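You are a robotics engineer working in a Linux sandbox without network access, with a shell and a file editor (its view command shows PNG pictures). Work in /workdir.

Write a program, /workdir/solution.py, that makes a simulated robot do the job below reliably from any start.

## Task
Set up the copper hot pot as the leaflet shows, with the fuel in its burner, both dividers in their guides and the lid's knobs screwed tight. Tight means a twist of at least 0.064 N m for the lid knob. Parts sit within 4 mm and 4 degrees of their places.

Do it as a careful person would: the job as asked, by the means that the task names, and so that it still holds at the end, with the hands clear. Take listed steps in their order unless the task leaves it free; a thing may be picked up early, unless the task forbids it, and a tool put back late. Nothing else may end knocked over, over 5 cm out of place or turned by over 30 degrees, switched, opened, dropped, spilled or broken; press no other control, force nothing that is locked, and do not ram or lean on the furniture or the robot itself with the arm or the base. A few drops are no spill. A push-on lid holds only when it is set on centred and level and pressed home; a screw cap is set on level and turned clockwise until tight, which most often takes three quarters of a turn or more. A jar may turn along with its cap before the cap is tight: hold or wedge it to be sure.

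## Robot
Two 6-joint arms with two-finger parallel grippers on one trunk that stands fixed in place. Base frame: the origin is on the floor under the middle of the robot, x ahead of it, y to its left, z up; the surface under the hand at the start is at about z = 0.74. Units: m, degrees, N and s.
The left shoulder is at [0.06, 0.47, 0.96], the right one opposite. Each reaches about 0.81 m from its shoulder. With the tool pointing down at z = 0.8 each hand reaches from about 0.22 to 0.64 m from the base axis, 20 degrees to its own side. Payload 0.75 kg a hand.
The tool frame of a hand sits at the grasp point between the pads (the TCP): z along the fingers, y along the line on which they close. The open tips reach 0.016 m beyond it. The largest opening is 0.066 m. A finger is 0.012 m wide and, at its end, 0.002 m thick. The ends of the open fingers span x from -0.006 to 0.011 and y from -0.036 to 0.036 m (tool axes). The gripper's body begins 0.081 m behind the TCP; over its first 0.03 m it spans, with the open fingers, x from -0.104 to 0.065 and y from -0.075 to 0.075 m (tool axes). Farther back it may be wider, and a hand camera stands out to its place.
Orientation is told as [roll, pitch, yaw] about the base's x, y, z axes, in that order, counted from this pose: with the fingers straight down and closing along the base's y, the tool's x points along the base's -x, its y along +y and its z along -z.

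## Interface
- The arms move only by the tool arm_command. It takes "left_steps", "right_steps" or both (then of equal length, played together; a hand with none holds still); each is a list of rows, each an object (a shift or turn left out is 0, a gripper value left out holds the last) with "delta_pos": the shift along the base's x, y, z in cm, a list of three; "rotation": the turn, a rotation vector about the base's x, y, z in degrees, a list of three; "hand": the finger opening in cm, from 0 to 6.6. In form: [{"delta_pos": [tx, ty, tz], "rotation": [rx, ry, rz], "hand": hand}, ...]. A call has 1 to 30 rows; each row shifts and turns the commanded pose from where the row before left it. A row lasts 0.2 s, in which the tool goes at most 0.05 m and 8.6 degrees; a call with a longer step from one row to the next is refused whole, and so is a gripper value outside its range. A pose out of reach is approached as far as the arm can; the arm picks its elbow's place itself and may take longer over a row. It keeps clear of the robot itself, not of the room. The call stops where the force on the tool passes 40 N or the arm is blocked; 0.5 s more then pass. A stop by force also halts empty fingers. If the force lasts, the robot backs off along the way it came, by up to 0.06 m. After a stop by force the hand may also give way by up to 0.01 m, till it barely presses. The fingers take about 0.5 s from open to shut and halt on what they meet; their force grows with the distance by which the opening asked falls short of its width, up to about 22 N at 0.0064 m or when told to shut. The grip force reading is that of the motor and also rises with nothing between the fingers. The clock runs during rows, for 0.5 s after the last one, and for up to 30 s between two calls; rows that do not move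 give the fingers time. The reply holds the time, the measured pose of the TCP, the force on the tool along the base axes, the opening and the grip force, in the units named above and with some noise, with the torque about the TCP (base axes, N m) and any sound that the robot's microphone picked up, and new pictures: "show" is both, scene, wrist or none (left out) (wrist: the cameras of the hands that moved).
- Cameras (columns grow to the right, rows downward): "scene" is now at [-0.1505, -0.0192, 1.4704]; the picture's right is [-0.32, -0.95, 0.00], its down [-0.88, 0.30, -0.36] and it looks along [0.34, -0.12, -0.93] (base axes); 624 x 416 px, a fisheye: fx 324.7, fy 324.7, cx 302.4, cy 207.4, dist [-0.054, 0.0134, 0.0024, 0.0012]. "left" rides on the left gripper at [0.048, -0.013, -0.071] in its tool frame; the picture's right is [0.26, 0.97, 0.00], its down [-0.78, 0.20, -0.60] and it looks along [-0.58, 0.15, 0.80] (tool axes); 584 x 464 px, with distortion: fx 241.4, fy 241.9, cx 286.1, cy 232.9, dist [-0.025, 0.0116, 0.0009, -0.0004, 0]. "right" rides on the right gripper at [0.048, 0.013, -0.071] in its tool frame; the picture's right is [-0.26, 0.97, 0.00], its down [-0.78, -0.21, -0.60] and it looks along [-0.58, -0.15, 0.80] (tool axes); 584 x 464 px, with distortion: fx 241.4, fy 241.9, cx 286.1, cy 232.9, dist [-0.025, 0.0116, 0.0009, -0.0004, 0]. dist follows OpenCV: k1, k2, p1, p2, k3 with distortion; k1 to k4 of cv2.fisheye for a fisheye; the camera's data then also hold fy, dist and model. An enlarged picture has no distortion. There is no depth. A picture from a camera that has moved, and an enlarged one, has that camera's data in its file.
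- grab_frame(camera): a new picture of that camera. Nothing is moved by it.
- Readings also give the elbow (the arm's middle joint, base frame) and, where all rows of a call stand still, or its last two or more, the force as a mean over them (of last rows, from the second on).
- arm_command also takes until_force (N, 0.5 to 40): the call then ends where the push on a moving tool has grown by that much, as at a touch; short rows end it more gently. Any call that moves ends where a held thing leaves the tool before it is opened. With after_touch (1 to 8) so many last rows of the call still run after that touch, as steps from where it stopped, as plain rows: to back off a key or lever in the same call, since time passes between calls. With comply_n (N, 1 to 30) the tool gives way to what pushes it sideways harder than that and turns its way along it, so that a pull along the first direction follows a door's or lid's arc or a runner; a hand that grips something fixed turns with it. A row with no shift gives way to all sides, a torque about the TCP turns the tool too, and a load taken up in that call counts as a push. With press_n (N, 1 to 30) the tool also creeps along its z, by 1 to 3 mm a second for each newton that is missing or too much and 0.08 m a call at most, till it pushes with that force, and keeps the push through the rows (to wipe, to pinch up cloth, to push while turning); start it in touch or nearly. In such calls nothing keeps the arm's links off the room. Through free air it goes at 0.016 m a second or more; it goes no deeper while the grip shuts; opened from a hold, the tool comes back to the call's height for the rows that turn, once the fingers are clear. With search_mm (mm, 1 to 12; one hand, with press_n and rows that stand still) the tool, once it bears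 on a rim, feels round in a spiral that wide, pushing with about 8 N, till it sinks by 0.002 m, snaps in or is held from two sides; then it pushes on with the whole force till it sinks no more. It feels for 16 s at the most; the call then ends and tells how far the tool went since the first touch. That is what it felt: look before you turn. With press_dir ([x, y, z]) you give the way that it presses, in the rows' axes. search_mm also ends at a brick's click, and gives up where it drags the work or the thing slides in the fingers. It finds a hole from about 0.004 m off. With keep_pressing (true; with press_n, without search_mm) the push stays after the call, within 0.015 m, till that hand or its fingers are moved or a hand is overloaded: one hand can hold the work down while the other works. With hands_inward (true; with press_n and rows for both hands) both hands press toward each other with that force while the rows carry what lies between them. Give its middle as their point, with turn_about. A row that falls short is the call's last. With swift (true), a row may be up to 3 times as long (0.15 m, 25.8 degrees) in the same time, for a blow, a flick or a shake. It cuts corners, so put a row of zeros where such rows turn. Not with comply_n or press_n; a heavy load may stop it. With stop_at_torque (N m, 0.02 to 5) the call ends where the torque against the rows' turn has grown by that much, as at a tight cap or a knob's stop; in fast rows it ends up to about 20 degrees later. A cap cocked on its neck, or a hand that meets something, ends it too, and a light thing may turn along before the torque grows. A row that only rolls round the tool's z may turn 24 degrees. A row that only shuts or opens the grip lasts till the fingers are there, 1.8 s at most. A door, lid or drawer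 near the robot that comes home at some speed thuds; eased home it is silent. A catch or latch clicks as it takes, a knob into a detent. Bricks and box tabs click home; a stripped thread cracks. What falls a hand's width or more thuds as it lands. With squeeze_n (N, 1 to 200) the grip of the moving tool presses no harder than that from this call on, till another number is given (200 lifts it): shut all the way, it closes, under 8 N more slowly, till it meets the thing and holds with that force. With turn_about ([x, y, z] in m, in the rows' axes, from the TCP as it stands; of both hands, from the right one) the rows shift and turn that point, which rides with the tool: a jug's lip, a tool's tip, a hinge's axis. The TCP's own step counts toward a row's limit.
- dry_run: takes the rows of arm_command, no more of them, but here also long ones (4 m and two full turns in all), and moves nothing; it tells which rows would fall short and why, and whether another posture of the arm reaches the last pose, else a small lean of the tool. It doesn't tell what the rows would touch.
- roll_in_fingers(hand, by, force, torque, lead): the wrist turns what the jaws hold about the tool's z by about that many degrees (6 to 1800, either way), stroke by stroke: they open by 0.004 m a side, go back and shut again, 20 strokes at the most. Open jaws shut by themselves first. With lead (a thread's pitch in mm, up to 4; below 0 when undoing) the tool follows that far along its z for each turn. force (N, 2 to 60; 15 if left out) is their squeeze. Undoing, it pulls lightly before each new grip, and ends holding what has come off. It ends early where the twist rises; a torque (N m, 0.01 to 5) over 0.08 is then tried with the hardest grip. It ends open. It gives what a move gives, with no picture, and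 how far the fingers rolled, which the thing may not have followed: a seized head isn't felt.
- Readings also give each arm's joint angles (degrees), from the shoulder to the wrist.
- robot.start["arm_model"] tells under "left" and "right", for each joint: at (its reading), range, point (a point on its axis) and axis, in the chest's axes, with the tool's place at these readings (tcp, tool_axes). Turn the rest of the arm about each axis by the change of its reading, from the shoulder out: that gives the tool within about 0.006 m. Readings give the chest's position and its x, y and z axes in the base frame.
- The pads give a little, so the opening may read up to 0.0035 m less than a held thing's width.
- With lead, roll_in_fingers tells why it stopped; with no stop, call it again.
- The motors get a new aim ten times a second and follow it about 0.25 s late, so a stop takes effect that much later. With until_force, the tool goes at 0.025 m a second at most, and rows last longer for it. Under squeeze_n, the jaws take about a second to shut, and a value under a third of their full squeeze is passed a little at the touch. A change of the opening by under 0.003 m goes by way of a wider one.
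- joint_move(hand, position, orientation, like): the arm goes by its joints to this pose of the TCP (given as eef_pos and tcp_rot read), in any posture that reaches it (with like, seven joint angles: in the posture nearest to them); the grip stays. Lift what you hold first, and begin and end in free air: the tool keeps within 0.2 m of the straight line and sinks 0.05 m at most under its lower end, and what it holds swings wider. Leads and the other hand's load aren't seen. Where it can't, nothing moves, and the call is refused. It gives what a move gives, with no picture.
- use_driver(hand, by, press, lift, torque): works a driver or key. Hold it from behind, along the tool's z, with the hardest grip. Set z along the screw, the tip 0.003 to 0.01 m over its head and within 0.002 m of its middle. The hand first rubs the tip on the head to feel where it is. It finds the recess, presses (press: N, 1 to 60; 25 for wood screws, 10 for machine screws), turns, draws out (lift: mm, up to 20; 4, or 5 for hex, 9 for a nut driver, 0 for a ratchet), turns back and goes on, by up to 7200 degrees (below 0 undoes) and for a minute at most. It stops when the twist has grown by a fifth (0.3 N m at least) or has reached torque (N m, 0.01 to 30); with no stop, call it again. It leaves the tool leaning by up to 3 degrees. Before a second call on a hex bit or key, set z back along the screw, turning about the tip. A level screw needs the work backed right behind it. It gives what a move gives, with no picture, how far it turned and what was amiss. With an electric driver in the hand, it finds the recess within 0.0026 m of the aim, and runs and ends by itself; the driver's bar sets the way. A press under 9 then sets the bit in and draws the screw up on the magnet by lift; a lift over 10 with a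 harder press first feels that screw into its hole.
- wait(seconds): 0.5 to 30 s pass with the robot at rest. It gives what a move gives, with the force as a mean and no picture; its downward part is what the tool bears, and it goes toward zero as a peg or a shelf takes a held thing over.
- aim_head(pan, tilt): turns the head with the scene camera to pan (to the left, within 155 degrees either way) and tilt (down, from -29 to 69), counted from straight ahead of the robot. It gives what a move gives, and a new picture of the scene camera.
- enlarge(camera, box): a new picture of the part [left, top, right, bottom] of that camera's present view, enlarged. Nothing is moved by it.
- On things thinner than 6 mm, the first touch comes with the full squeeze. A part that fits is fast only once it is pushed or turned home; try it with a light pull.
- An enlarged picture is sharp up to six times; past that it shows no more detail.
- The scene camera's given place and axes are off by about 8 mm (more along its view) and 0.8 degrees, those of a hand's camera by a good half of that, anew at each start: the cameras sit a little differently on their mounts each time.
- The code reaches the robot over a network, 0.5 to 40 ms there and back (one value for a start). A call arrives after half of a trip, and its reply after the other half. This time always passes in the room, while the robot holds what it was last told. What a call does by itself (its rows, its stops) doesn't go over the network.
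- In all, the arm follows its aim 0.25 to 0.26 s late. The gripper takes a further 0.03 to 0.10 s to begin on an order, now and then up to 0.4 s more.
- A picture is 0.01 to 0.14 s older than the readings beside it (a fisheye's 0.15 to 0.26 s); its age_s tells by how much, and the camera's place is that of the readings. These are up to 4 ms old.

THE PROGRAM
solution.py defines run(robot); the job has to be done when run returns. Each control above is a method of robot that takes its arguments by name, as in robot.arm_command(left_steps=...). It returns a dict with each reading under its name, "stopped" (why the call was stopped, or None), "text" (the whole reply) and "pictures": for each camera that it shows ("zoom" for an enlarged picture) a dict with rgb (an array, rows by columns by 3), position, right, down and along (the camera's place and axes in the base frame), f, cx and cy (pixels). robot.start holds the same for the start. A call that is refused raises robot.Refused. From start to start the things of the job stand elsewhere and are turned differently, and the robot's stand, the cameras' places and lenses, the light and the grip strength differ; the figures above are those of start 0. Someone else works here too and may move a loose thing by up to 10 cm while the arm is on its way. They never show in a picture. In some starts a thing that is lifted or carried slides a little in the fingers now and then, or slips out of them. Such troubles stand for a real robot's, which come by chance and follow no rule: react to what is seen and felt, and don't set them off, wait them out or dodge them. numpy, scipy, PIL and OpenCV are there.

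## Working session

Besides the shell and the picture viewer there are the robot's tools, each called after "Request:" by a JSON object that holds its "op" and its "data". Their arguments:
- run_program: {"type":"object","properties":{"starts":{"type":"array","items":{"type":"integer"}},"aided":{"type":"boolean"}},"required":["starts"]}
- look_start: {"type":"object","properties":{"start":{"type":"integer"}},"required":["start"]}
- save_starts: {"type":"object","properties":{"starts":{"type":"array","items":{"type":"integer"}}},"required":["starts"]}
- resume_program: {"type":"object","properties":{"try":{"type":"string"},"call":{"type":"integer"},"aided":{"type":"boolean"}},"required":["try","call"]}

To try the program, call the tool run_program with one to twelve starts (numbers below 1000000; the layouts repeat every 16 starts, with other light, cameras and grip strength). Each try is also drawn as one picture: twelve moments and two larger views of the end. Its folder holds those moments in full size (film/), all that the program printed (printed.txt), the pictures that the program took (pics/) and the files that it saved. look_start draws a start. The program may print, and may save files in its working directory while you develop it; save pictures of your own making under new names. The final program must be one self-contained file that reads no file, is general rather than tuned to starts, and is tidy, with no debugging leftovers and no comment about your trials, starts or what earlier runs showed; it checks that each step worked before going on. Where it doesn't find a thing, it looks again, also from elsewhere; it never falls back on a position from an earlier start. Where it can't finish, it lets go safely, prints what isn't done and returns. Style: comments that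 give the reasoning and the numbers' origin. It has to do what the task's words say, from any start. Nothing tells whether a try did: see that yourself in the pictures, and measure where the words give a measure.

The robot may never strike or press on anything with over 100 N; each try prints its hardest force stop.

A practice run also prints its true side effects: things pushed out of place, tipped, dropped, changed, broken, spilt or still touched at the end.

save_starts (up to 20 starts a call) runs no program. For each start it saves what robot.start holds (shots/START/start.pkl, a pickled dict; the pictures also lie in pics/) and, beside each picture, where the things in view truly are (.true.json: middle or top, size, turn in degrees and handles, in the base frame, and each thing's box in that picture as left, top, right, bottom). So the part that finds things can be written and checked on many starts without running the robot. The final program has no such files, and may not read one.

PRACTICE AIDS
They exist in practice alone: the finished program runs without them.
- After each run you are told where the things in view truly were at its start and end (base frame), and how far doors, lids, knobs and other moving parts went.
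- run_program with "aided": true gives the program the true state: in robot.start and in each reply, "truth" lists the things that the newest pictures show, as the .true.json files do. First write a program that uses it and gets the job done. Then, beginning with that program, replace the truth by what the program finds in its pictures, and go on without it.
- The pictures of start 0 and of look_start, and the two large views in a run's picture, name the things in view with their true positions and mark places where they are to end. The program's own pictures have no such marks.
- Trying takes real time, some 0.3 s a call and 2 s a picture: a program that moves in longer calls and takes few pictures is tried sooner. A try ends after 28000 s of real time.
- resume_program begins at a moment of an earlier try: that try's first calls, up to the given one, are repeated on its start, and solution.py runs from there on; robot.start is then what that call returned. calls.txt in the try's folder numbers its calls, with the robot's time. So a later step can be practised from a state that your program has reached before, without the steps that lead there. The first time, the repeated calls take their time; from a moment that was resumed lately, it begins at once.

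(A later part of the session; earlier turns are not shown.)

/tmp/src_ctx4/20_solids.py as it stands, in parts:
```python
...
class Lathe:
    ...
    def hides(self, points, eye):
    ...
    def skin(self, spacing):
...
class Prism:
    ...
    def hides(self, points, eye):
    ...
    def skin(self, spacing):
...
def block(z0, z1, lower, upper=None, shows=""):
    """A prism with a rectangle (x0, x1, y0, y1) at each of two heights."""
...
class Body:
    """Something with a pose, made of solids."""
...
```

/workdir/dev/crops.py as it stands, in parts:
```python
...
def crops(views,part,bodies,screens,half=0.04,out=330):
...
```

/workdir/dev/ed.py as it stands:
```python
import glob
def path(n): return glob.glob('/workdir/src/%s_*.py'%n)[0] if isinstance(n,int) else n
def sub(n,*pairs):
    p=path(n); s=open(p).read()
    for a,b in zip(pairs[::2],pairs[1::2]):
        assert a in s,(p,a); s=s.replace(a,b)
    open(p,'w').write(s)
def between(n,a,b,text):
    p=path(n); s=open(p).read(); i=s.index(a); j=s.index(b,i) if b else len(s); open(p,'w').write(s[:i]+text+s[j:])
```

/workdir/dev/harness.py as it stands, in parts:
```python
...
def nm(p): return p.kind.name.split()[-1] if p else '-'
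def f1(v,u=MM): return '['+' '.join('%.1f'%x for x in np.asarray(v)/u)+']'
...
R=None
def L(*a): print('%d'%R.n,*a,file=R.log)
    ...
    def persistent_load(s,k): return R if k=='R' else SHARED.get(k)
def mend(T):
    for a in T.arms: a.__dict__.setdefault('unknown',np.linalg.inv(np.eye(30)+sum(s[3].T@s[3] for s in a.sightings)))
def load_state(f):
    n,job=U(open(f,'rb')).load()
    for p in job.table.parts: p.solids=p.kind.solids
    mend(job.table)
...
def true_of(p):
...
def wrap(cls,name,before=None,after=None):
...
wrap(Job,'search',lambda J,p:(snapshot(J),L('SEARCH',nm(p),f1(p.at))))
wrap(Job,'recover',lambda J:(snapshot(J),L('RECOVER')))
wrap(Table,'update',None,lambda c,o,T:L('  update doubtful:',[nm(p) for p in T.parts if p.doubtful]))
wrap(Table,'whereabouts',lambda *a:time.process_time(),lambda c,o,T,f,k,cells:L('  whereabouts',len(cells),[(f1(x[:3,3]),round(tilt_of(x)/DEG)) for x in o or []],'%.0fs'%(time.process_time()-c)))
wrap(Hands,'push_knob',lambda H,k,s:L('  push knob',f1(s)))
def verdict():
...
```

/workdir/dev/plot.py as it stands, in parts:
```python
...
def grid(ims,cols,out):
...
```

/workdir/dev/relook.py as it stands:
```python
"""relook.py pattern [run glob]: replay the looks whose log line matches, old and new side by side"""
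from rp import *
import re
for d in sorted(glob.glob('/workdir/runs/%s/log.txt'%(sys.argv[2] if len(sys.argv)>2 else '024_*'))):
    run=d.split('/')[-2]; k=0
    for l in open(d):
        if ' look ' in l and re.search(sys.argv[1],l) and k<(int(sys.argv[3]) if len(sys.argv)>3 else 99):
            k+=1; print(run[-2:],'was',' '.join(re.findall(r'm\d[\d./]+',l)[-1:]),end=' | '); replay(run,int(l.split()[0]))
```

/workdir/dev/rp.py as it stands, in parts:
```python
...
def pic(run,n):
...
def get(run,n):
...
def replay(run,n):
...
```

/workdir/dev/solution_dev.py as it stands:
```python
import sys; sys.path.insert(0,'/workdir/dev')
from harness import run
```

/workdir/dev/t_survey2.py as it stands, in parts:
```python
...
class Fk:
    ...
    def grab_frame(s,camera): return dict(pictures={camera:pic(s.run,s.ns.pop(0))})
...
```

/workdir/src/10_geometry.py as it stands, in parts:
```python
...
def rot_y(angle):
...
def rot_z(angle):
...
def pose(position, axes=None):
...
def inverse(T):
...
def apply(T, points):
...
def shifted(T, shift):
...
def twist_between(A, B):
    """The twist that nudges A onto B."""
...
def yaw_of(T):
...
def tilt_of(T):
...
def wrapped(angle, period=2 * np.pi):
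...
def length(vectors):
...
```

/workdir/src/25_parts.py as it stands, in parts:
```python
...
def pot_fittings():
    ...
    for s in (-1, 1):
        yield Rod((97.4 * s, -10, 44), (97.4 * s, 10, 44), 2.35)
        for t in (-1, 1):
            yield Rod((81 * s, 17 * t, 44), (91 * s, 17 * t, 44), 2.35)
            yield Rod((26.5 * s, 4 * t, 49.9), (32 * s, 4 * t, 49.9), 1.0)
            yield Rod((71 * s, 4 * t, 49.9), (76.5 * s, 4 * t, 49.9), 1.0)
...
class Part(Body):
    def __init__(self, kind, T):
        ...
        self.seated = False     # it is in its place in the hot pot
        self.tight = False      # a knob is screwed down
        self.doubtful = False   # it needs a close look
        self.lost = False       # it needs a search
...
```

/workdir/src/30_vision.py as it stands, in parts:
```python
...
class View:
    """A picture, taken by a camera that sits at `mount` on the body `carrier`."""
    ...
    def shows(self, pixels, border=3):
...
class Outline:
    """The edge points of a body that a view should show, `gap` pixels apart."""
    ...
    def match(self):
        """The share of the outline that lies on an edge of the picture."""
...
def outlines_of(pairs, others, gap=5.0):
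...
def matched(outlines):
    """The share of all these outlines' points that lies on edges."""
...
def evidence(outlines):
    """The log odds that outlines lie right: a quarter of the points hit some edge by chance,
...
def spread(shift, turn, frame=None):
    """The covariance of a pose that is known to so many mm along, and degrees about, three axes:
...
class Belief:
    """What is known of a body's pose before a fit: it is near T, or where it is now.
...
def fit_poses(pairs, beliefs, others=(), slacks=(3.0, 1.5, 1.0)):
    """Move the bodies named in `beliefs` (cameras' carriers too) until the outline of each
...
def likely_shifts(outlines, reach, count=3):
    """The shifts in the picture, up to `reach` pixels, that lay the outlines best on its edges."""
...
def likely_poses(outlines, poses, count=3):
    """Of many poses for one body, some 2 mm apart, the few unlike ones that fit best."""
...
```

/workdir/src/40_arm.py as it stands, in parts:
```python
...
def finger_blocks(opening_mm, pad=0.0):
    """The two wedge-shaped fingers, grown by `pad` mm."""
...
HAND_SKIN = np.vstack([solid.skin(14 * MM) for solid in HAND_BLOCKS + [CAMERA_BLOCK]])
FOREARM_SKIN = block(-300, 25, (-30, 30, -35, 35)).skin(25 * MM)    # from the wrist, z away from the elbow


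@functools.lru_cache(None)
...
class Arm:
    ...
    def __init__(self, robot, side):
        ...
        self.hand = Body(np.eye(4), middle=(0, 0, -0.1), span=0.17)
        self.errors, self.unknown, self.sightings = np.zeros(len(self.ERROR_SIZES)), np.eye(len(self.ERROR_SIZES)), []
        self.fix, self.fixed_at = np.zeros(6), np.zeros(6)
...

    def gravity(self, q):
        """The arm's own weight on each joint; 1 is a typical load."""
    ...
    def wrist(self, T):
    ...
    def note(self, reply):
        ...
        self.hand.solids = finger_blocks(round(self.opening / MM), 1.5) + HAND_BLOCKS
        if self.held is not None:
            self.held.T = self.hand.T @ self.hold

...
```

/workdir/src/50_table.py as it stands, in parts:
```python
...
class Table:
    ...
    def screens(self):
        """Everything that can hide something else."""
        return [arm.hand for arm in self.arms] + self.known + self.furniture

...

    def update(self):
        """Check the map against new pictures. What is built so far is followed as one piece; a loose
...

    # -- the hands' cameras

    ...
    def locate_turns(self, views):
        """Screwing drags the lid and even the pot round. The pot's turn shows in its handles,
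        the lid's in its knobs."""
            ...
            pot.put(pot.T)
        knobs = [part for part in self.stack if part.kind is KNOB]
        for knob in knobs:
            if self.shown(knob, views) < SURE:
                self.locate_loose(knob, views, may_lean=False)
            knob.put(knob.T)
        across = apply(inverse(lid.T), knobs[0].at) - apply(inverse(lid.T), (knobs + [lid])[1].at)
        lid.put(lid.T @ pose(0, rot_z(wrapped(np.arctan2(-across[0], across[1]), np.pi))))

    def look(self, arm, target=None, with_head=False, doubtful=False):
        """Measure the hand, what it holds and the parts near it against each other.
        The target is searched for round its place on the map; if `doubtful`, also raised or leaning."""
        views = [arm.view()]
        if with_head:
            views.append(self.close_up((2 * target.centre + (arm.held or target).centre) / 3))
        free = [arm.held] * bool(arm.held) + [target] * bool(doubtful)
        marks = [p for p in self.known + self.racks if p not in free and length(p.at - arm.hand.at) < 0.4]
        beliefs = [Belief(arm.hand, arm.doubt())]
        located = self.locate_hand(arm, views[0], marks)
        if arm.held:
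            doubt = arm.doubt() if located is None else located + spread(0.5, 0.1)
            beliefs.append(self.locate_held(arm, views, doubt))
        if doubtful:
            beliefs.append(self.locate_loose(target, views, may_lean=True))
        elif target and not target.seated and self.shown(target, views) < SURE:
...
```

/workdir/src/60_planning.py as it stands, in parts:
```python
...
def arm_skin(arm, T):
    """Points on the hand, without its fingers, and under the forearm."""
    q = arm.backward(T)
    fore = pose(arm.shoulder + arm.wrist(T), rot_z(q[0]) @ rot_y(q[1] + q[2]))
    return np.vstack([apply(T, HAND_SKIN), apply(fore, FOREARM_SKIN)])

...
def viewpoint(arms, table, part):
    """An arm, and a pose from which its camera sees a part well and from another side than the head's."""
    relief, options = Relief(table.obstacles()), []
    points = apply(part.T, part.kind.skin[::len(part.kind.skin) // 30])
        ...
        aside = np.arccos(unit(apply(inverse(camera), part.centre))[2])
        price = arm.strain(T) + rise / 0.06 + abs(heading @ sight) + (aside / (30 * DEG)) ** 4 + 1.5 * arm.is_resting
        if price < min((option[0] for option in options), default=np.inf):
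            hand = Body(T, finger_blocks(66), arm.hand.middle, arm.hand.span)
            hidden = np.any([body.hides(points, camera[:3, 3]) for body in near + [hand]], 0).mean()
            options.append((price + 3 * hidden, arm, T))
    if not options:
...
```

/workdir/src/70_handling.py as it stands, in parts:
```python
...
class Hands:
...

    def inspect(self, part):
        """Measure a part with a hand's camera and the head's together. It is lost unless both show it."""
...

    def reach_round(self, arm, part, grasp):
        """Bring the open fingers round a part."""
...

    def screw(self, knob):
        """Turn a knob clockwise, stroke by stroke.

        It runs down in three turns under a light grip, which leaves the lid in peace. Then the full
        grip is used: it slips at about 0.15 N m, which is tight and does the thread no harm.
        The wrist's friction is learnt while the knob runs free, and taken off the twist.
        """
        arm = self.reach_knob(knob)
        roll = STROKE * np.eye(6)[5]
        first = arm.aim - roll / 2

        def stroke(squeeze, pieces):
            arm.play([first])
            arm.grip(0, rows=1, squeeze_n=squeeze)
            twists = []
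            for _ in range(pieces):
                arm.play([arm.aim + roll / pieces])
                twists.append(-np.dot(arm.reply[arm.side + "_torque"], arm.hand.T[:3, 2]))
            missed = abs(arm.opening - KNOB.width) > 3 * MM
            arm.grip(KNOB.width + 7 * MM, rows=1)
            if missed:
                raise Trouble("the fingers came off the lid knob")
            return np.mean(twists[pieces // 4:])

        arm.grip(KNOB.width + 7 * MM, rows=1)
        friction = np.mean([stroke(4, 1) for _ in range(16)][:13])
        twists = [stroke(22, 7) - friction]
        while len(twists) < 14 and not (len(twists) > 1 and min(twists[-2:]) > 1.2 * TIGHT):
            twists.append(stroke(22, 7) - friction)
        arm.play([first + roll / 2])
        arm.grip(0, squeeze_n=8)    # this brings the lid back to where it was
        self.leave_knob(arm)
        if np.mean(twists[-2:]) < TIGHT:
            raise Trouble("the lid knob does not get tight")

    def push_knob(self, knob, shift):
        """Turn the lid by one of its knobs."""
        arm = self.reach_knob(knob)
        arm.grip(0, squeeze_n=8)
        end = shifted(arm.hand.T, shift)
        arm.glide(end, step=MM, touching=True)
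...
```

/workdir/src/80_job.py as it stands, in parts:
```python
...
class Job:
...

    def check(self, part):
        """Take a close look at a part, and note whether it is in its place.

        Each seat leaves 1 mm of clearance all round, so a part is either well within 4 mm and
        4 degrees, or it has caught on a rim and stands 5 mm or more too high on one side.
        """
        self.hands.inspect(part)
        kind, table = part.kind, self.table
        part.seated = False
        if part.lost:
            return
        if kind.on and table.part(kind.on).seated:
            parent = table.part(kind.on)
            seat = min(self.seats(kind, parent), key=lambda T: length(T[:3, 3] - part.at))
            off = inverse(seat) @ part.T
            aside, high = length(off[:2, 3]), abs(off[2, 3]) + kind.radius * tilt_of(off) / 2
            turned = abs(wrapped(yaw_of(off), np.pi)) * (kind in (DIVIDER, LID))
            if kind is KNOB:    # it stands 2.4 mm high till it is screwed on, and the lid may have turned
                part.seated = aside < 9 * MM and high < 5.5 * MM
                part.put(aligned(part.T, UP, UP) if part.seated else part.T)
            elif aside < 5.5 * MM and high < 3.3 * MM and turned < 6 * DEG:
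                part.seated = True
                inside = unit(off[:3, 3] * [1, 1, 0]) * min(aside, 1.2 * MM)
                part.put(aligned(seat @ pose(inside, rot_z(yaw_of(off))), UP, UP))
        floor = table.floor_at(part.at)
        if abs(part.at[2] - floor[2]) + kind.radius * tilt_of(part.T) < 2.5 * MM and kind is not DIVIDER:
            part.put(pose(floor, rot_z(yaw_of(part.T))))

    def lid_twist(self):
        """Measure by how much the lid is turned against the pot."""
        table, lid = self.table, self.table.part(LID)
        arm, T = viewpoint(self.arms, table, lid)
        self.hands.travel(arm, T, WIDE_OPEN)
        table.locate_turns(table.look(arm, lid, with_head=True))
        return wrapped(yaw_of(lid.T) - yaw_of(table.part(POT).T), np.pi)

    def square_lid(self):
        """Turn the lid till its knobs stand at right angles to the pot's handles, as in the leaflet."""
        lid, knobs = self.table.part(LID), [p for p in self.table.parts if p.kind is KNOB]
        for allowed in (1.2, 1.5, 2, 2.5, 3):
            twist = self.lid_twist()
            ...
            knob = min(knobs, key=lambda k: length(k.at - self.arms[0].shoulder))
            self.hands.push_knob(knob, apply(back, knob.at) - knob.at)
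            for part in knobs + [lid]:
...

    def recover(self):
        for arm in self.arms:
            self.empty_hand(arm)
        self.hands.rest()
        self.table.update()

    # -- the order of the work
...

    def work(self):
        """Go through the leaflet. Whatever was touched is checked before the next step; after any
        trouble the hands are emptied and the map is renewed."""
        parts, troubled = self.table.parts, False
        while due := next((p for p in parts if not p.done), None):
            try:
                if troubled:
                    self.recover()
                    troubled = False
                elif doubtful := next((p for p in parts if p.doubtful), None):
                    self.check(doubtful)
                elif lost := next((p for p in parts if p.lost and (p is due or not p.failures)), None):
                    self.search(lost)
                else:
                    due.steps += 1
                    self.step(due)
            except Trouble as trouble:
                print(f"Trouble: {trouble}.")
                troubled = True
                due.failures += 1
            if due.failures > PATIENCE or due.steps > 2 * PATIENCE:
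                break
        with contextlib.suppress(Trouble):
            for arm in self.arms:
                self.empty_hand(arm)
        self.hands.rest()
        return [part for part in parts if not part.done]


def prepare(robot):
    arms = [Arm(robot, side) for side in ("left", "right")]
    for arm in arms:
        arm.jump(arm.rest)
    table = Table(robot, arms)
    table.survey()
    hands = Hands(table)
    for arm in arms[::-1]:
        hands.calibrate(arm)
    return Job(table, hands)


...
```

View /tmp/g.png

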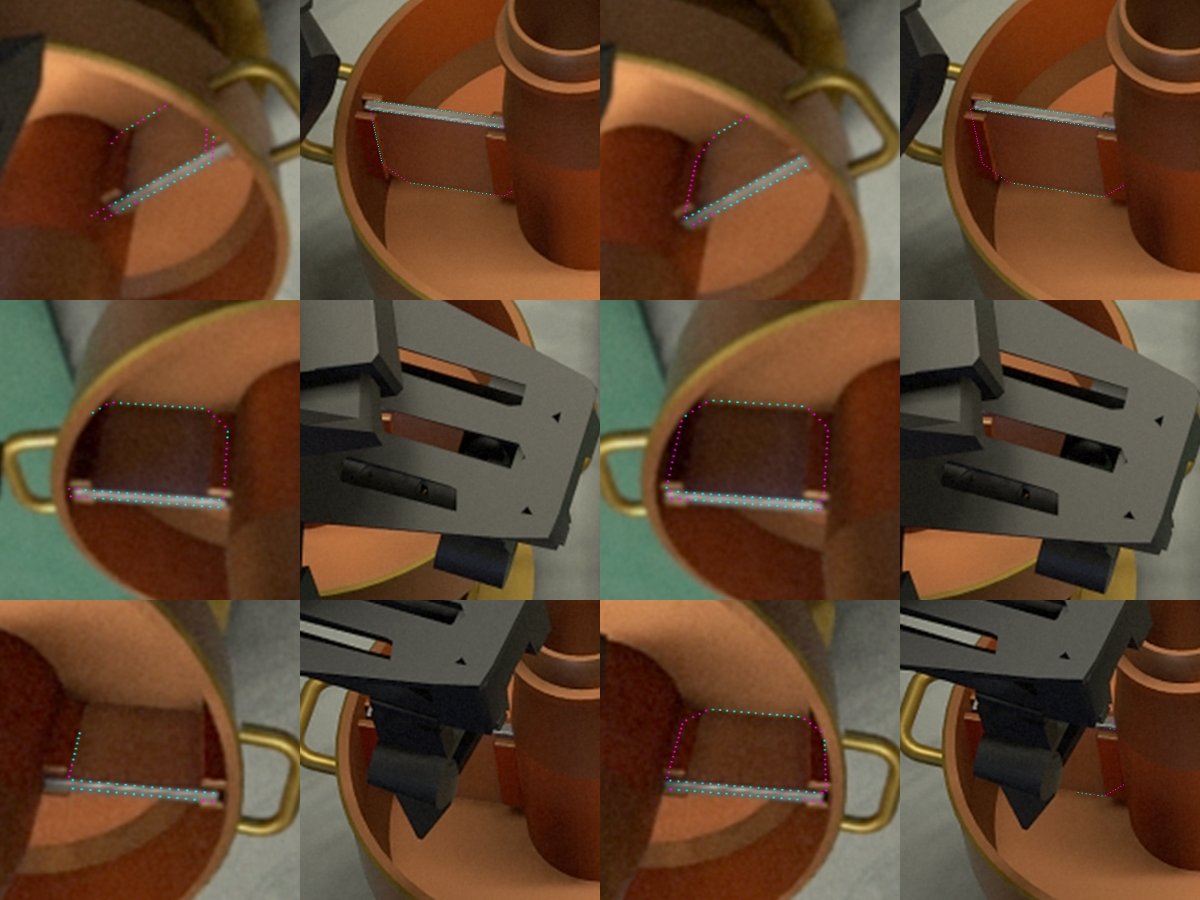

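```bash
cd /workdir; cp -r src /tmp/src_ctx5; python - <<'E'
import sys; sys.path.insert(0,'/workdir/dev')
from ed import *
sub(25,'''        yield Rod((97.4 * s, -10, 44), (97.4 * s, 10, 44), 2.35)
''','''        yield Rod((97.4 * s, -10, 44), (97.4 * s, 10, 44), 2.35)
        yield block(11, 48.5, (26 * s, 32.5 * s, -5, 5))
        yield block(11, 48.5, (70.5 * s, 77 * s, -5, 5))
''','''        self.tight = False      # a knob is screwed down
''','''        self.threaded = False   # a knob has been turned on its stud
        self.tight = False      # and is screwed down
''')
sub(40,'''FOREARM_SKIN = block(-300, 25, (-30, 30, -35, 35)).skin(25 * MM)    # from the wrist, z away from the elbow
''','''FOREARM_SKIN = block(-300, 25, (-30, 30, -35, 35)).skin(25 * MM)    # from the wrist, z away from the elbow
LIMB_BLOCK = block(-340, 45, (-50, 50, -55, 55))                    # all that either limb may hide
''','''        self.errors, self.unknown,''','''        self.limbs = [Body(np.eye(4), [LIMB_BLOCK], (0, 0, -0.15), 0.21) for _ in range(2)]
        self.errors, self.unknown,''',
'''    def gravity(self, q):''','''    def limb_poses(self, T):
        """The far ends of upper arm and forearm when the hand is at T."""
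        q = self.backward(T)
        upper = pose(self.shoulder, rot_z(q[0]) @ rot_y(q[1])) @ pose(self.links[0] * UP)
        return upper, upper @ pose(0, rot_y(q[2])) @ pose(self.links[1] * UP)

    def gravity(self, q):''',
'''        if self.held is not None:
            self.held.T''','''        for limb, T in zip(self.limbs, self.limb_poses(self.hand.T)):
            limb.T = T
        if self.held is not None:
            self.held.T''')
sub(60,'''    q = arm.backward(T)
    fore = pose(arm.shoulder + arm.wrist(T), rot_z(q[0]) @ rot_y(q[1] + q[2]))
    return np.vstack([apply(T, HAND_SKIN), apply(fore, FOREARM_SKIN)])''','''    return np.vstack([apply(T, HAND_SKIN), apply(arm.limb_poses(T)[1], FOREARM_SKIN)])''',
'''    """An arm, and a pose from which its camera sees a part well and from another side than the head's."""
    relief, options = Relief(table.obstacles()), []''','''    """An arm, and a pose from which its camera sees a part well, from another side than the head's
    and without hiding it from that. Each failure brings another choice."""
    relief, options, chance = Relief(table.obstacles()), [], np.random.default_rng(part.failures)''',
''' + 1.5 * arm.is_resting
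''',''' + 1.5 * arm.is_resting
        price += part.failures * chance.random() / 2
''',
'''            hand = Body(T, finger_blocks(66), arm.hand.middle, arm.hand.span)
            hidden = np.any([body.hides(points, camera[:3, 3]) for body in near + [hand]], 0).mean()
            options.append((price + 3 * hidden, arm, T))''','''            hand = Body(T, finger_blocks(66) + HAND_BLOCKS, arm.hand.middle, arm.hand.span)
            forearm = Body(arm.limb_poses(T)[1], [LIMB_BLOCK], span=0.4)
            hidden = sum(np.any([body.hides(points, eye) for body in bodies], 0).mean()
                         for eye, bodies in ((camera[:3, 3], near + [hand]), (table.head.at, [hand, forearm])))
            options.append((price + 3 * hidden, arm, T))''')
sub(50,'''        return [arm.hand for arm in self.arms] + self.known + self.furniture''','''        return [body for arm in self.arms for body in [arm.hand] + arm.limbs] + self.known + self.furniture''')
between(50,'    def update(self):',"    # -- the hands' cameras",'''    def is_missing(self, part, view, least):
        """Whether a part should be in plain view, and yet less than this share of it shows."""
        outline = Outline(view, part, self.screens, gap=2)
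        return len(outline) > 0.4 * len(Outline(view, part, gap=2, border=-999)) + 8 and outline.match() < least

    def follow_stack(self, view):
        """What is built so far sways within its clearances. The large parts are measured,
        and the small and the hidden ones go along with them."""
        shifts = {None: 0.0}
        for part in self.stack:
            before = part.anchor[:3, 3]
            part.put(shifted(part.anchor, shifts.get(part.kind.on, 0.0)))
            if part.kind.radius > 0.07 and self.is_missing(part, view, 1.0):
                self.locate_loose(part, [view], may_lean=False)
                shown = self.shown(part, [view]) > SEEN
                part.put(shifted(part.anchor, shown * (part.at - part.anchor[:3, 3]) * [1, 1, 0]))
            shifts[part.kind] = part.at - before

    def update(self):
        """Check the map against new pictures, since things get pushed and someone may move them.
        What is built so far is followed as one piece; a loose part that does not show becomes doubtful."""
        wide = View(self.robot.grab_frame(camera="scene")["pictures"]["scene"], self.head, np.eye(4))
        top = [part for part in self.stack if part.kind.radius > 0.05][-1:]
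        gone = [part for part in self.known if (part in top or not part.seated) and self.is_missing(part, wide, SEEN)
                and self.is_missing(part, self.close_up(part.centre), GONE + 0.04)]
        for part in gone:
            part.doubtful = not part.seated
            if part.seated:
                finder = self.finder(*AREA)
                outlines = outlines_of([(finder.view, p) for p in self.stack], self.stack)
                columns, rows = likely_shifts(outlines, 0.11 / finder.pixel, 1)[0]
                for p in self.stack:
                    p.T = shifted(p.anchor, -finder.pixel * np.array([rows, columns, 0]))
                found = self.shown(part, [finder.view]) > GONE + 0.04
                for p in self.stack:
                    p.put(p.T if found else p.anchor)
                self.follow_stack(finder.view)

''')
between(50,'''        knobs = [part for part in self.stack if part.kind is KNOB]''','    def look(self','''        knobs = [part for part in self.stack if part.kind is KNOB]
        for knob in knobs:
            ring = [pose(lid.at + rot_z(a * DEG) @ (knob.at - lid.at), knob.T[:3, :3]) for a in range(-60, 61)]
            self.refit(views, [Belief(knob, spread((2, 2, 1), 0.4))], ring.copy)
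            knob.put(knob.T)
        across = apply(inverse(lid.T), knobs[0].at) - apply(inverse(lid.T), (knobs + [lid])[1].at)
        lid.put(lid.T @ pose(0, rot_z(wrapped(np.arctan2(-across[0], across[1]), np.pi))))

    def sits_at(self, part, seat, views):
        """Whether a part, as just fitted freely to the views, fits them about as well when it is held
        level and at the height of its seat. If so, it is left there."""
        pairs, free = [(view, part) for view in views], part.T
        best = (max(0.6 * evidence(outlines_of(pairs, self.screens)), 2.0), free)
        belief = Belief(part, spread((1, 1, 0.1), (0.1, 0.1, 2)), seat)
        for part.T in (seat, shifted(seat, (free - seat)[:3, 3] * [1, 1, 0])):
            fit_poses(pairs, [belief], self.screens, (4, 2.5, 1.5, 1))
            off = twist_between(seat, part.T)
            if length(off[:2]) < 4 * MM and abs(off[2]) + part.kind.radius * length(off[3:5]) < 2.5 * MM:
                best = max(best, (evidence(outlines_of(pairs, self.screens)), part.T), key=lambda b: b[0])
        part.T = best[1]
        return part.T is not free

''')
sub(50,'''            views.append(self.close_up((2 * target.centre + (arm.held or target).centre) / 3))
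''','''            views.append(self.close_up((2 * target.centre + (arm.held or target).centre) / 3))
            if not arm.held:
                self.follow_stack(views[1])
''')
between(70,'    def inspect(self','    def reach_round','''    def inspect(self, part, doubtful=True):
        """Look at a part with a hand's camera and the head's together."""
        arm, T = viewpoint(self.arms, self.table, part)
        self.travel(arm, T, WIDE_OPEN)
        return self.table.look(arm, part, with_head=True, doubtful=doubtful)

''')
between(70,'    def screw(self',None,'''    def screw(self, knob):
        """Turn a knob clockwise, stroke by stroke.

        It runs down in three turns under a light grip, which leaves the lid in peace; the wrist's
        own friction is learnt meanwhile. Then the full grip is used: it slips at about 0.15 N m, which
        is tight and does the thread no harm. That drags the lid round, so it ends as soon as it is felt.
        """
        arm = self.reach_knob(knob)
        middle, roll = arm.aim, np.eye(6)[5]

        def stroke(squeeze, angles):
            arm.play([middle + angles[0] * roll])
            arm.grip(0, rows=1, squeeze_n=squeeze)
            twists = []
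            for angle in angles[1:]:
                arm.play([middle + angle * roll])
                twists.append(-np.dot(arm.reply[arm.side + "_torque"], arm.hand.T[:3, 2]) - friction)
                if len(twists) > 2 and np.mean(twists[-3:]) > 1.8 * TIGHT:
                    break
            missed = abs(arm.opening - KNOB.width) > 3 * MM
            arm.grip(KNOB.width + 7 * MM, rows=1)
            if missed:
                knob.doubtful = True
                raise Trouble("the fingers came off the lid knob")
            return np.mean(twists[-3:])

        arm.grip(KNOB.width + 7 * MM, rows=1)
        friction, count, knob.threaded = 0.0, 6 if knob.threaded else 16, True
        friction = np.mean([stroke(4, [-STROKE / 2, STROKE / 2]) for _ in range(count)][:13])
        tight = any(stroke(22, np.arange(-14, 29, 7) * DEG) > 1.3 * TIGHT for _ in range(20))
        arm.play([middle])
        self.leave_knob(arm)
        if not tight:
            knob.doubtful = True
            raise Trouble("the lid knob does not get tight")

    def push_knob(self, knob, turn):
        """Turn the lid by one of its knobs. The hand turns along and grips too lightly to undo it."""
        arm = self.reach_knob(knob)
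        arm.grip(0, squeeze_n=5)
        end = turn @ arm.hand.T
        arm.glide(end, step=MM, touching=True)
        arm.settle(end, across=0.5, up=3, turn=2, pulses=6)
        arm.relax()
        self.leave_knob(arm)
''')
between(80,'    def check(self','    def square_lid','''    def check(self, part):
        """Take a close look at a part, and note whether it is in its place. It is lost unless
        both cameras show it.

        Each seat leaves 1 mm of clearance all round, so a part is either well within 4 mm and
        4 degrees, or it has caught on a rim and stands 5 mm or more too high on one side.
        """
        kind, table = part.kind, self.table
        part.doubtful = False
        if part.threaded:
            return self.lid_twist()
        part.seated = part.lost = False
        try:
            views = self.hands.inspect(part)
        except Trouble:
            part.lost = True
            raise
        if kind.on and table.part(kind.on).seated:
            seat = min(self.seats(kind, table.part(kind.on)), key=lambda T: length(T[:3, 3] - part.at))
            turn = yaw_of(part.T) - yaw_of(seat)
            turn -= wrapped(turn, np.pi) * (kind is DIVIDER)
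            seat = seat @ pose(2.4 * MM * UP * (kind is KNOB), rot_z(turn))    # a knob's thread holds it up
            if length(seat[:3, 3] - part.at) < 25 * MM and (kind is not LID or abs(wrapped(turn, np.pi)) < 6 * DEG):
                part.seated = table.sits_at(part, seat, views)
        outlines = outlines_of([(view, part) for view in views], table.screens)
        floor = table.floor_at(part.at)
        if part.seated:
            part.T = pose([*part.at[:2], seat[2, 3]], rot_z(yaw_of(part.T)))
        elif matched(outlines) < SEEN - 0.04 or any(len(o) > 25 and o.match() < GONE for o in outlines):
            part.lost = True
        elif abs(part.at[2] - floor[2]) + kind.radius * tilt_of(part.T) < 2.5 * MM and kind is not DIVIDER:
            part.T = pose(floor, rot_z(yaw_of(part.T)))
        part.put(part.T)

    def lid_twist(self):
        """Measure by how much the lid is turned against the pot."""
        table, lid = self.table, self.table.part(LID)
        views = self.hands.inspect(lid, doubtful=False)
        table.locate_turns(views)
        for knob in table.stack:
            if knob.kind is KNOB and not knob.tight and table.shown(knob, views) < GONE + 0.04:
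                knob.seated, knob.threaded, knob.lost = False, False, True
        return wrapped(yaw_of(lid.T) - yaw_of(table.part(POT).T), np.pi)

''')
sub(80,'self.hands.push_knob(knob, apply(back, knob.at) - knob.at)','self.hands.push_knob(knob, back)')
sub('/workdir/dev/harness.py','''def mend(T):
''','''def mend(T):
    for a in T.arms:
        if not hasattr(a,'limbs'): a.wall=T.edge[:,0,1].max(); a.limbs=[Body(X,[LIMB_BLOCK],(0,0,-0.15),0.21) for X in a.limb_poses(a.hand.T)]
    for p in T.parts: p.__dict__.setdefault('threaded',p.tight)
''',"lambda H,k,s:L('  push knob',f1(s))","lambda H,k,s:L('  push knob %.1f'%(yaw_of(s)/DEG))")
E
cat > dev/t_check.py <<'E'
"""t_check.py glob: redo the checks and twist measurements of runs offline"""
from rp import *
import re,io
for d in sorted(glob.glob('/workdir/runs/%s/log.txt'%sys.argv[1])):
    run=d.split('/')[-2]; out=''; seen={}
    for l in open(d):
        if ' check ' in l or 'lid twist' in l:
            key=l.split()[2]; seen[key]=seen.get(key,0)+1
            if seen[key]>4: continue
            H.R.log=io.StringIO(); n=int(l.split()[0]); T,arm,a,k=get(run,n); p=a[1]
            J=Job.__new__(Job); J.table,J.arms,J.hands=T,T.arms,Hands(T); ev=[]
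            def insp(*_,**__):
                v=T.look(*a,**k); ev.append(v); ev.append(evidence(outlines_of([(x,p) for x in v],T.screens))); return v
            J.hands.inspect=insp
            if 'twist' in l: out+=' TW%.1f(was %s)'%(J.lid_twist()/DEG,l.split('twist')[1].strip()); continue
            J.check(p); t,u=true_of(p),p.kind.on and true_of(T.part(p.kind.on))
            truly=bool(t and u and abs(length(np.array(t['centre'][:2])-u['centre'][:2])-length(p.kind.seat[:2]))<.004 and t['tilt']<3 and abs(t['foot_top_z'][0]-u['foot_top_z'][0]-p.kind.seat[2]-.0024*(p.kind is KNOB))<.002)
            if p.seated or truly or p.lost: out+=' %s%d'%(nm(p)[:3],100*evidence(outlines_of([(x,p) for x in ev[0]],T.screens))/ev[1])+('' if p.seated==truly else '!%d@%d'%(p.seated,n))+'L'*p.lost
    print(run[9:],out)
E
(python dev/t_check.py '024_*3[3-9]' > /tmp/o1 2>&1 &  python dev/t_check.py '024_*4?' > /tmp/o2 2>&1; wait); cat /tmp/o1 /tmp/o2
```

```text
33  cup99L
34  cup99 tab93 rin99 sta96 pot97 div91 div96 div92 div142 lid92 kno99 TW-4.1(was -2.8 (75.0, -100.0)) kno99 cap100L
35  cup100 tab95 cap99L
36  cup98 tab96 rin100 sta97 pot99 div99 div86 div100!0@435 div100!0@456 lid96 kno94 TW-4.4(was -2.7 (81.0, -95.0)) kno99
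37  cup100 tab93 rin98 sta97 pot96 div93 div105 div93 div92 lid94 kno98 TW-3.1(was -2.1 (-104.0, -101.0)) kno99
38  tab100L tab100L tab100L
39  cup99 tab93 rin98 sta99 pot89 div96
40  bas100L cup99 tab96 rin97 sta97 pot95 div97 div142 div108 lid94 kno100 TW-0.9(was 0.1 (77.0, -102.0)) kno97
41  cup100 tab95 rin99 sta97 pot96 div113 div149 div134 div204 lid92 kno99 TW-2.4(was -1.4 (-106.0, -102.0)) kno94 TW-11.7(was -11.8 (-110.0, -98.0)) TW-2.6(was -3.2 (-100.0, -96.0)) TW-0.3(was 0.1 (-96.0, -96.0)) pip83 cap70
42  cup96 tab96
43  cup100L
44  cup99 tab94 rin100 sta96 pot79 div175 div157 div176 div126 lid95 kno99 TW-1.6(was -0.5 (77.0, -100.0)) kno99
```

```bash
cd /workdir; grep -h "check \(pipe\|cap\|pot\|lid\)" runs/024_start4[14]/log.txt | grep seated=1| cut -c1-100; cat > /tmp/c.py <<'E'
import sys; sys.path.insert(0,'/workdir/dev')
from crops import *
ims=[]
for run,n in (('024_start36',435),('024_start36',456)):
    T,arm,views=replay(run,n); pot=T.part(POT); f=min((p for p in T.parts if p.kind is DIVIDER and not p.seated),key=lambda p:length(p.at-pot.at))
    pairs=[(v,f) for v in views]; print(evidence(outlines_of(pairs,T.screens)))
    ims+=crops(views,f,[f],T.screens,.05,300)
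    f.T=seat=min((pot.T@t@pose(DIVIDER.seat) for t in TURNS[::12]),key=lambda X:length(X[:3,3]-f.at))
    fit_poses(pairs, [Belief(f, spread((1, 1, 0.1), (0.1, 0.1, 2)))], T.screens, (4, 2.5, 1.5, 1)); print(twist_between(seat,f.T)/TWIST_UNITS,evidence(outlines_of(pairs,T.screens)))
    ims+=crops(views,f,[f,pot],T.screens,.05,300); print([Outline(v,f,T.screens).match() for v in views])
grid(ims,4,'/tmp/g.png')
E
python /tmp/c.py
```

```text
266   check pot at[339.6 59.5 805.3] tilt0.0 lost=0 seated=1 rel[0.3 -1.2 0.0] ([0.343, 0.06, 0.864]
501   check lid at[339.6 59.1 857.9] tilt0.0 lost=0 seated=1 rel[0.3 -0.1 -0.0] ([0.344, 0.06, 0.873
1249   check pipe at[338.9 58.0 911.7] tilt0.0 lost=0 seated=1 rel[0.7 0.2 0.0] ([0.343, 0.059, 0.93
1280   check cap at[337.5 56.5 954.3] tilt0.0 lost=0 seated=1 rel[0.1 0.1 0.0] ([0.342, 0.058, 0.969
318   check pot at[305.1 106.0 805.2] tilt0.0 lost=0 seated=1 rel[0.7 0.1 -0.0] ([0.302, 0.101, 0.86
509   check lid at[306.0 108.4 857.5] tilt0.0 lost=0 seated=1 rel[0.9 -0.5 -0.0] ([0.303, 0.103, 0.8
435    look hand[0.5 -0.3 -0.0] 0.1d | divider m0.69/0.37 d[-2.5 1.0 4.3] | divider m0.69/0.37 tilt1.5
7.276507464467208
[-4.5534826   1.04640579 -0.04205171 -0.01095289 -0.02743656  4.0741892 ] 5.414660011425348
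[0.701221667618779, 0.0]
456    look hand[0.2 -0.0 0.4] 0.1d | divider m0.55/0.48 d[-0.9 2.4 0.6] | divider m0.55/0.48 tilt3.0
8.322429338393874
[-3.98060761e+00  4.96671778e-01 -3.15909820e-02 -9.11846656e-03
  1.50420526e-03  4.75267291e+00] 8.877701135431776
[0.7564129881050731, 0.7470136715926391]
```

View /tmp/g.png

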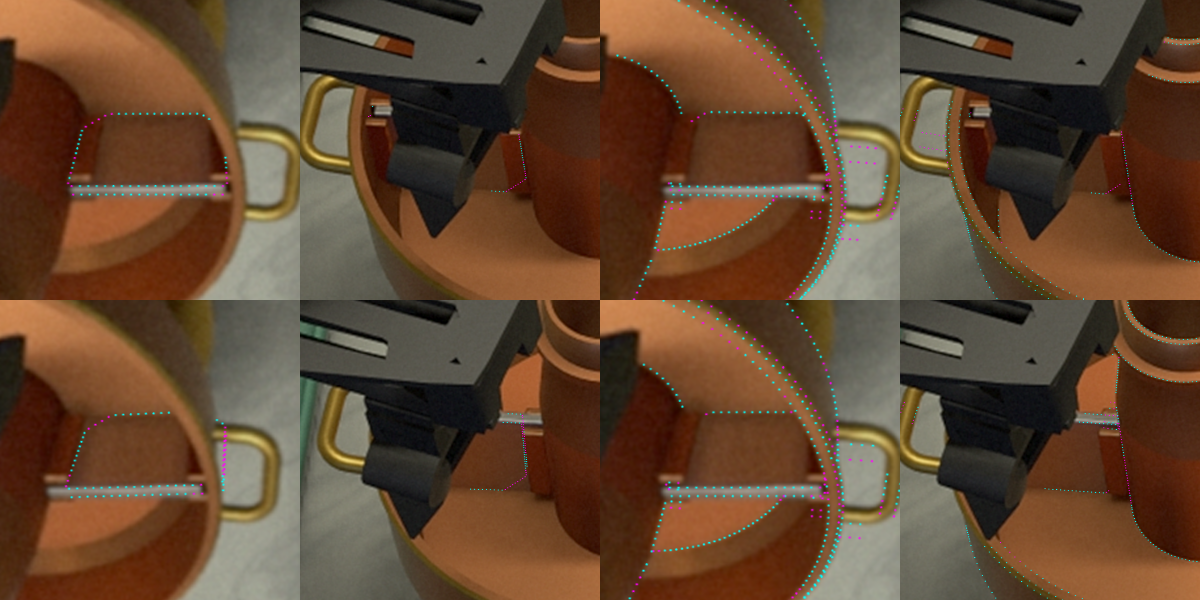

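```bash
cd /workdir; python - <<'E'
import sys; sys.path.insert(0,'/workdir/dev')
from ed import *
between(50,'    def follow_stack','    def update(self','''    def follow_stack(self, view):
        """What is built so far sways within its clearances, and the pot turns easily on its stand.
        The large parts are measured; the small and the hidden ones go along with them."""
        moves = {None: np.eye(4)}
        for part in self.stack:
            before = part.anchor
            part.put(moves.get(part.kind.on, moves[None]) @ before)
            if part.kind.radius > 0.07 and self.is_missing(part, view, SURE + 0.08):
                self.locate_loose(part, [view], may_lean=False)
                shown = self.shown(part, [view]) > SEEN
                part.put(shifted(part.anchor, shown * (part.at - part.anchor[:3, 3]) * [1, 1, 0]))
            if part.kind is POT:
                fittings = Body(part.T, part.solids[1:], part.middle, part.span)
                outline = Outline(view, fittings, self.screens, gap=2)
                if len(outline) > 40 and outline.match() < SEEN:
                    fittings.T = likely_poses([outline], [part.T @ pose(0, rot_z(a * DEG / 4)) for a in range(-60, 61)])[0]
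                    if self.shown(fittings, [view]) > max(outline.match(), GONE):
                        part.put(fittings.T)
            moves[part.kind] = part.T @ inverse(before)

''')
between(50,'''        """Screwing drags the lid''','''        knobs = [part for part in self.stack''','''        """Screwing drags the lid round on the pot. The pot's turn shows in its handles, the lid's in its knobs."""
        pot, lid = self.part(POT), self.part(LID)
        fit_poses([(view, pot) for view in views], [Belief(pot, spread(0.7, (0.2, 0.2, 2)))], self.screens)
        pot.put(pose(pot.anchor[:3, 3], rot_z(yaw_of(pot.T))))
''')
between(50,'''        """Whether a part, as just fitted''','    def look(self','''        """Whether a part, just fitted freely to the views, is at its seat, or fits them about as well
        when it is held level and at the seat's height."""
        def is_near():
            off = twist_between(seat, part.T)
            return length(off[:2]) < 4 * MM and abs(off[2]) + part.kind.radius * length(off[3:5]) < 3 * MM

        if is_near():
            return self.shown(part, views) > SEEN
        pairs, free = [(view, part) for view in views], part.T
        needed = max(0.6 * evidence(outlines_of(pairs, self.screens)), 2)
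        part.T = seat
        fit_poses(pairs, [Belief(part, spread((1, 1, 0.1), (0.1, 0.1, 2)))], self.screens, (4, 2.5, 1.5, 1))
        if not is_near() or evidence(outlines_of(pairs, self.screens)) < needed:
            part.T = free
        return part.T is not free

''')
sub(50,'''            if not arm.held:
                self.follow_stack(views[1])
''','''            self.follow_stack(views[1])
''')
E
(python dev/t_check.py '024_*3[4679]' > /tmp/o1 2>&1 &  python dev/t_check.py '024_*4[014]' > /tmp/o2 2>&1; wait); cat /tmp/o1 /tmp/o2; python dev/relook.py 'err' '024_*41' 40 | sed 's/look hand//; s/tilt.*rel//' | cut -c1-170 | awk '{print $5,$11,$12,$17,$18,$22,$23,$24}' | paste - - -
```

```text
34  cup97 tab83 rin96 sta98 pot94 div88 div96 div88 div3 lid86 kno85 TW-4.0(was -2.8 (75.0, -100.0)) kno100 cap100L
36  cup97 tab87 rin99 sta90 pot97 div99 div89 div66 div109 lid91 kno92 TW-4.4(was -2.7 (81.0, -95.0)) kno98
37  cup97 tab80 rin95 sta97 pot62 div89 div-5 div-1 div92 lid85 kno96 TW-2.9(was -2.1 (-104.0, -101.0)) kno99
39  cup96 tab90 rin98 sta99 pot81 div100
40  bas100L cup96 tab89 rin93 sta99 pot91 div32 div-6 div72 lid88 kno99 TW-0.8(was 0.1 (77.0, -102.0)) kno100
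41  cup97 tab89 rin99 sta99 pot94 div113 div146 div94 div-22 lid88 kno97 TW-2.3(was -1.4 (-106.0, -102.0)) kno91 TW-11.5(was -11.8 (-110.0, -98.0)) TW-2.9(was -3.2 (-100.0, -96.0)) TW-0.3(was 0.1 (-96.0, -96.0)) pip71 cap26
44  cup97 tab81 rin99 sta98 pot96 div176 div133 div1 div62 lid91 kno99 TW-1.6(was -0.5 (77.0, -100.0)) kno100
131 base m0.83/0.88 cup m0.67/0.75 err[0.2 0.8 -0.5]	134 base m0.84/0.86 cup m0.63/0.72 err[0.4 0.1 0.3]	138 base m0.82/0.82 cup m0.62/0.74 err[0.5 0.9 0.0]
161 cup m0.74/0.79 tablet m0.74/0.76 err[-0.2 -0.5 0.0]	164 cup m0.77/0.85 tablet m0.78/0.72 err[0.2 0.2 0.4]	167 cup m0.76/0.79 tablet m0.76/0.00 err[0.0 -0.4 -0.5]
190 cup m0.67/0.69 ring m0.66/0.62 err[-0.3 -0.2 0.7]	193 cup m0.37/0.48 ring m0.76/0.63 err[-0.3 -0.1 0.3]	197 cup m0.31/0.52 ring m0.72/0.63 err[-0.6 1.3 -0.1]
224 base m0.87/0.92 stand m0.77/0.84 err[-0.4 0.3 1.1]	227 base m0.68/0.89 stand m0.53/0.79 err[0.3 0.6 0.8]	231 base m0.72/0.90 stand m0.74/0.80 err[-0.2 0.0 0.6]
253 stand m0.00/0.39 pot m0.86/0.81 err[0.9 -1.3 -0.1]	256 stand m0.00/0.31 pot m0.86/0.81 err[0.6 -0.2 -0.3]	260 stand m0.00/0.22 pot m0.86/0.79 err[1.0 -0.2 0.7]
283 pot m0.83/0.83 divider m0.79/0.88 err[-0.7 0.2 0.2]	286 pot m0.77/0.80 divider m0.79/0.63 err[-1.4 0.9 0.4]	289 pot m0.78/0.81 divider m0.73/0.61 err[-1.1 0.5 0.4]
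318 pot m0.82/0.83 divider m0.72/0.88 err[-0.3 -0.1 -0.6]	321 pot m0.77/0.80 divider m0.77/0.67 err[-1.5 0.7 0.2]	326 pot m0.76/0.80 divider m0.73/0.61 err[-0.6 0.3 -0.4]
329 pot m0.78/0.80 divider m0.80/0.57 err[-1.4 0.2 -0.0]	332 pot m0.76/0.81 divider m0.77/0.58 err[-1.6 0.3 0.3]	339 pot m0.75/0.80 divider m0.75/0.62 err[-1.3 1.2 0.1]
349 pot m0.77/0.80 divider m0.80/0.64 err[-0.9 1.0 0.4]	352 pot m0.76/0.80 divider m0.72/0.61 err[-0.9 0.7 0.1]	355 pot m0.76/0.80 divider m0.68/0.68 err[-1.3 -0.2 0.2]
382 pot m0.83/0.83 divider m0.62/0.85 err[-0.5 -0.0 -0.3]	385 pot m0.78/0.81 divider m0.84/0.63 err[-0.8 0.2 -0.1]	392 pot m0.78/0.80 divider m0.81/0.61 err[-1.0 0.6 -0.1]
395 pot m0.76/0.81 divider m0.72/0.67 err[-1.4 -0.3 0.2]	423 pot m0.82/0.80 divider m0.74/0.77 err[1.3 0.1 -1.1]	426 pot m0.79/0.75 divider m0.75/0.66 err[0.8 -0.5 -1.4]
432 pot m0.79/0.76 divider m0.71/0.74 err[0.4 -0.6 -1.9]	435 pot m0.79/0.77 divider m0.71/0.60 err[1.0 0.3 -1.9]	463 pot m0.66/0.74 lid m0.86/0.82 err[0.4 0.7 -0.1]
466 pot m0.84/0.73 lid m0.85/0.78 err[0.2 0.6 -0.7]	476 pot m0.83/0.73 lid m0.85/0.79 err[0.4 0.7 -1.2]	481 pot m0.86/0.74 lid m0.85/0.79 err[-0.0 0.1 -0.2]
484 pot m0.89/0.70 lid m0.85/0.78 err[0.1 0.2 -0.7]		
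```

```bash
cd /workdir; python - <<'E'
import sys; sys.path.insert(0,'/workdir/dev')
from ed import *
between(50,'''        if is_near():
            return self.shown''','    def look(self','''        pairs, free = [(view, part) for view in views], part.T
        plainly = is_near() and self.shown(part, views) > SEEN
        needed = max(0.6 * evidence(outlines_of(pairs, self.screens)), 2)
        part.T = shifted(seat, plainly * (part.at - seat[:3, 3]) * [0.5, 0.5, 0])
        fit_poses(pairs, [Belief(part, spread((1, 1, 0.1), (0.1, 0.1, 2)), seat)], self.screens, (4, 2.5, 1.5, 1))
        if not is_near() or evidence(outlines_of(pairs, self.screens)) < needed:
            part.T = free
        return plainly or part.T is not free

''')
between(80,'    def work(self):',None,'''    def work(self):
        """Go through the leaflet. Whatever was touched is checked before the next step, and the map
        is kept up to date; after any trouble the hands are emptied first."""
        parts, troubled, stale = self.table.parts, False, True
        while due := next((p for p in parts if not p.done), None):
            try:
                if troubled:
                    self.clear_hands()
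                    troubled = False
                elif doubtful := next((p for p in parts if p.doubtful), None):
                    self.check(doubtful)
                elif stale:
                    self.table.update()
                    stale = False
                elif lost := next((p for p in parts if p.lost and (p is due or not p.failures)), None):
                    self.search(lost)
                else:
                    due.steps, stale = due.steps + 1, True
                    self.step(due)
            except Trouble as trouble:
                print(f"Trouble: {trouble}.")
                troubled = stale = True
                due.failures += 1
                due.doubtful = not due.lost
            if due.failures > PATIENCE or due.steps > 2 * PATIENCE:
                break
        for _ in range(2):
            with contextlib.suppress(Trouble):
                self.clear_hands()
        return [part for part in parts if not part.done]


def prepare(robot):
    arms = [Arm(robot, side) for side in ("left", "right")]
    for arm in arms:
        arm.jump(arm.rest)
    table = Table(robot, arms)
    table.survey()
    hands = Hands(table)
    for arm in arms[::-1]:
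        hands.calibrate(arm)
    return Job(table, hands)


def run(robot):
    try:
        left_over = [part.kind for part in prepare(robot).work()]
    except Trouble as trouble:
        print(f"Trouble: {trouble}.")
        left_over = LEAFLET_ORDER
    if left_over:
        print("Not done:", ", ".join(kind.name for kind in left_over))
    else:
        print("The hot pot is set up.")
''')
sub(80,'''    def recover(self):
        for arm in self.arms:
            self.empty_hand(arm)
        self.hands.rest()
        self.table.update()
''','''    def clear_hands(self):
        for arm in self.arms:
            self.empty_hand(arm)
        self.hands.rest()
''')
sub('/workdir/dev/harness.py',"wrap(Job,'recover',","wrap(Job,'clear_hands',","""wrap(Table,'update',None,lambda c,o,T:L('  update doubtful:',[nm(p) for p in T.parts if p.doubtful]))""","""wrap(Table,'update',lambda T:R.n,lambda c,o,T:R.n>c+1 and L('  update',R.n-c,'doubtful:',[nm(p) for p in T.parts if p.doubtful]))""")
E
cat > /tmp/c.py <<'E'
import sys; sys.path.insert(0,'/workdir/dev')
from crops import *
rng=np.random.default_rng(0); allw={}
for d in sorted(glob.glob('/workdir/runs/024_*')):
    run=d.split('/')[-1]; n,job=load_state(sorted(glob.glob(d+'/state_*'))[0]); T=job.table
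    for a in T.arms:
        a.hand.T=a.forward(a.rest)
        for l,X in zip(a.limbs,a.limb_poses(a.hand.T)): l.T=X
    v=View(pic(run,4),T.head,np.eye(4))
    for p in T.known:
        m=Outline(v,p,T.screens,gap=2).match(); X=p.T; w=[]
        for k in range(10): p.T=shifted(X,rot_z(rng.random()*7)[:,0]*(.02+.08*rng.random())); w.append(Outline(v,p,T.screens,gap=2).match())
        p.T=X; allw.setdefault(nm(p),[[],[]]); allw[nm(p)][0].append(m); allw[nm(p)][1]+=w
for k,(a,b) in allw.items(): print(k,np.percentile(a,[0,20,50]).round(2),np.percentile(b,[50,90,100]).round(2))
E
python /tmp/c.py; cat dev/t_flow.py
```

```text
base [0.68 0.7  0.71] [0.11 0.26 0.33]
cup [0.53 0.58 0.61] [0.09 0.15 0.21]
tablet [0.66 0.68 0.77] [0.06 0.12 0.24]
ring [0.56 0.57 0.58] [0.08 0.14 0.19]
stand [0.58 0.61 0.65] [0.08 0.14 0.24]
pot [0.49 0.51 0.52] [0.1  0.16 0.21]
divider [0.38 0.43 0.47] [0.07 0.24 0.48]
lid [0.59 0.6  0.63] [0.1  0.15 0.24]
knob [0.   0.46 0.53] [0.08 0.15 0.35]
pipe [0.55 0.57 0.67] [0.08 0.15 0.28]
cap [0.48 0.5  0.51] [0.08 0.13 0.29]
"""control-flow test with a perfect kinematic robot and no vision"""
import lib
from layouts import *
class Rob:
    Refused=KeyError
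    def __init__(s,arms): s.arms={a.side:a for a in arms}; s.T={a.side:a.forward(a.aim) for a in arms}; s.op={'left':.066,'right':.066}; s.n=0; s.width=0; s.sq=200; s.fail=()
    def rep(s):
        r={'stopped':None}; s.n+=1
        for h,a in s.arms.items():
            q=a.backward(s.T[h]); T=a.forward(q+a.sag(q)-a.bias)
            r.update({h+'_eef_pos':T[:3,3],h+'_tcp_rot':Rotation.from_matrix(T[:3,:3]@FINGERS_DOWN).as_euler('xyz',degrees=True),h+'_opening':s.op[h],h+'_torque':[0,0,s.sq/120],h+'_joint angles':[0]*7})
        return r
    def joint_move(s,hand,position,orientation,like): s.T[hand]=pose(position,Rotation.from_euler('xyz',orientation,degrees=True).as_matrix()@FINGERS_DOWN); return s.rep()
    def arm_command(s,squeeze_n=None,**k):
        s.sq=squeeze_n or s.sq
        for h in s.arms:
            for row in k.get(h+'_steps',[]):
                s.T[h]=nudged(s.T[h],np.r_[np.array(row['delta_pos'])/100,np.array(row['rotation'])*DEG])
                if 'hand' in row: s.op[h]=row['hand']/100 or s.width
        r=s.rep()
        if s.n in s.fail: r['stopped']='blocked'
        return r
for n in range(int(sys.argv[1]),int(sys.argv[2])):
    T=layout(n); R=Rob(T.arms); R.fail=[int(a) for a in sys.argv[3:]]
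    for a in T.arms: a.robot=R; a.jump(a.rest)
    T.look=lambda *a,**k:[]; T.make_sure=T.update=T.locate_turns=lambda *a:None; lib.matched=lambda o:1
    H=Hands(T); J=Job(T,H); rr=H.reach_round; out=[]
    def reach(arm,part,grasp): R.width=part.kind.width; out.append(arm.side[0]+':'+part.kind.name.split()[-1]); rr(arm,part,grasp)
    H.reach_round=reach; vp=lib.viewpoint
    def view(arms,table,part):
        a,P=vp(arms,table,part); out.append('(%s %d/%d %d)'%(a.side[0],round(np.arctan2(-P[0,1],P[1,1])/DEG),round(np.arcsin(-P[2,0])/DEG),(apply(P,TIP)-part.centre)[2]/MM)); return a,P
    lib.viewpoint=view
    t=time.time(); print(n,[p.kind.name for p in J.work()],R.n,' '.join(out),'%.0fs'%(time.time()-t)); lib.viewpoint=vp
```

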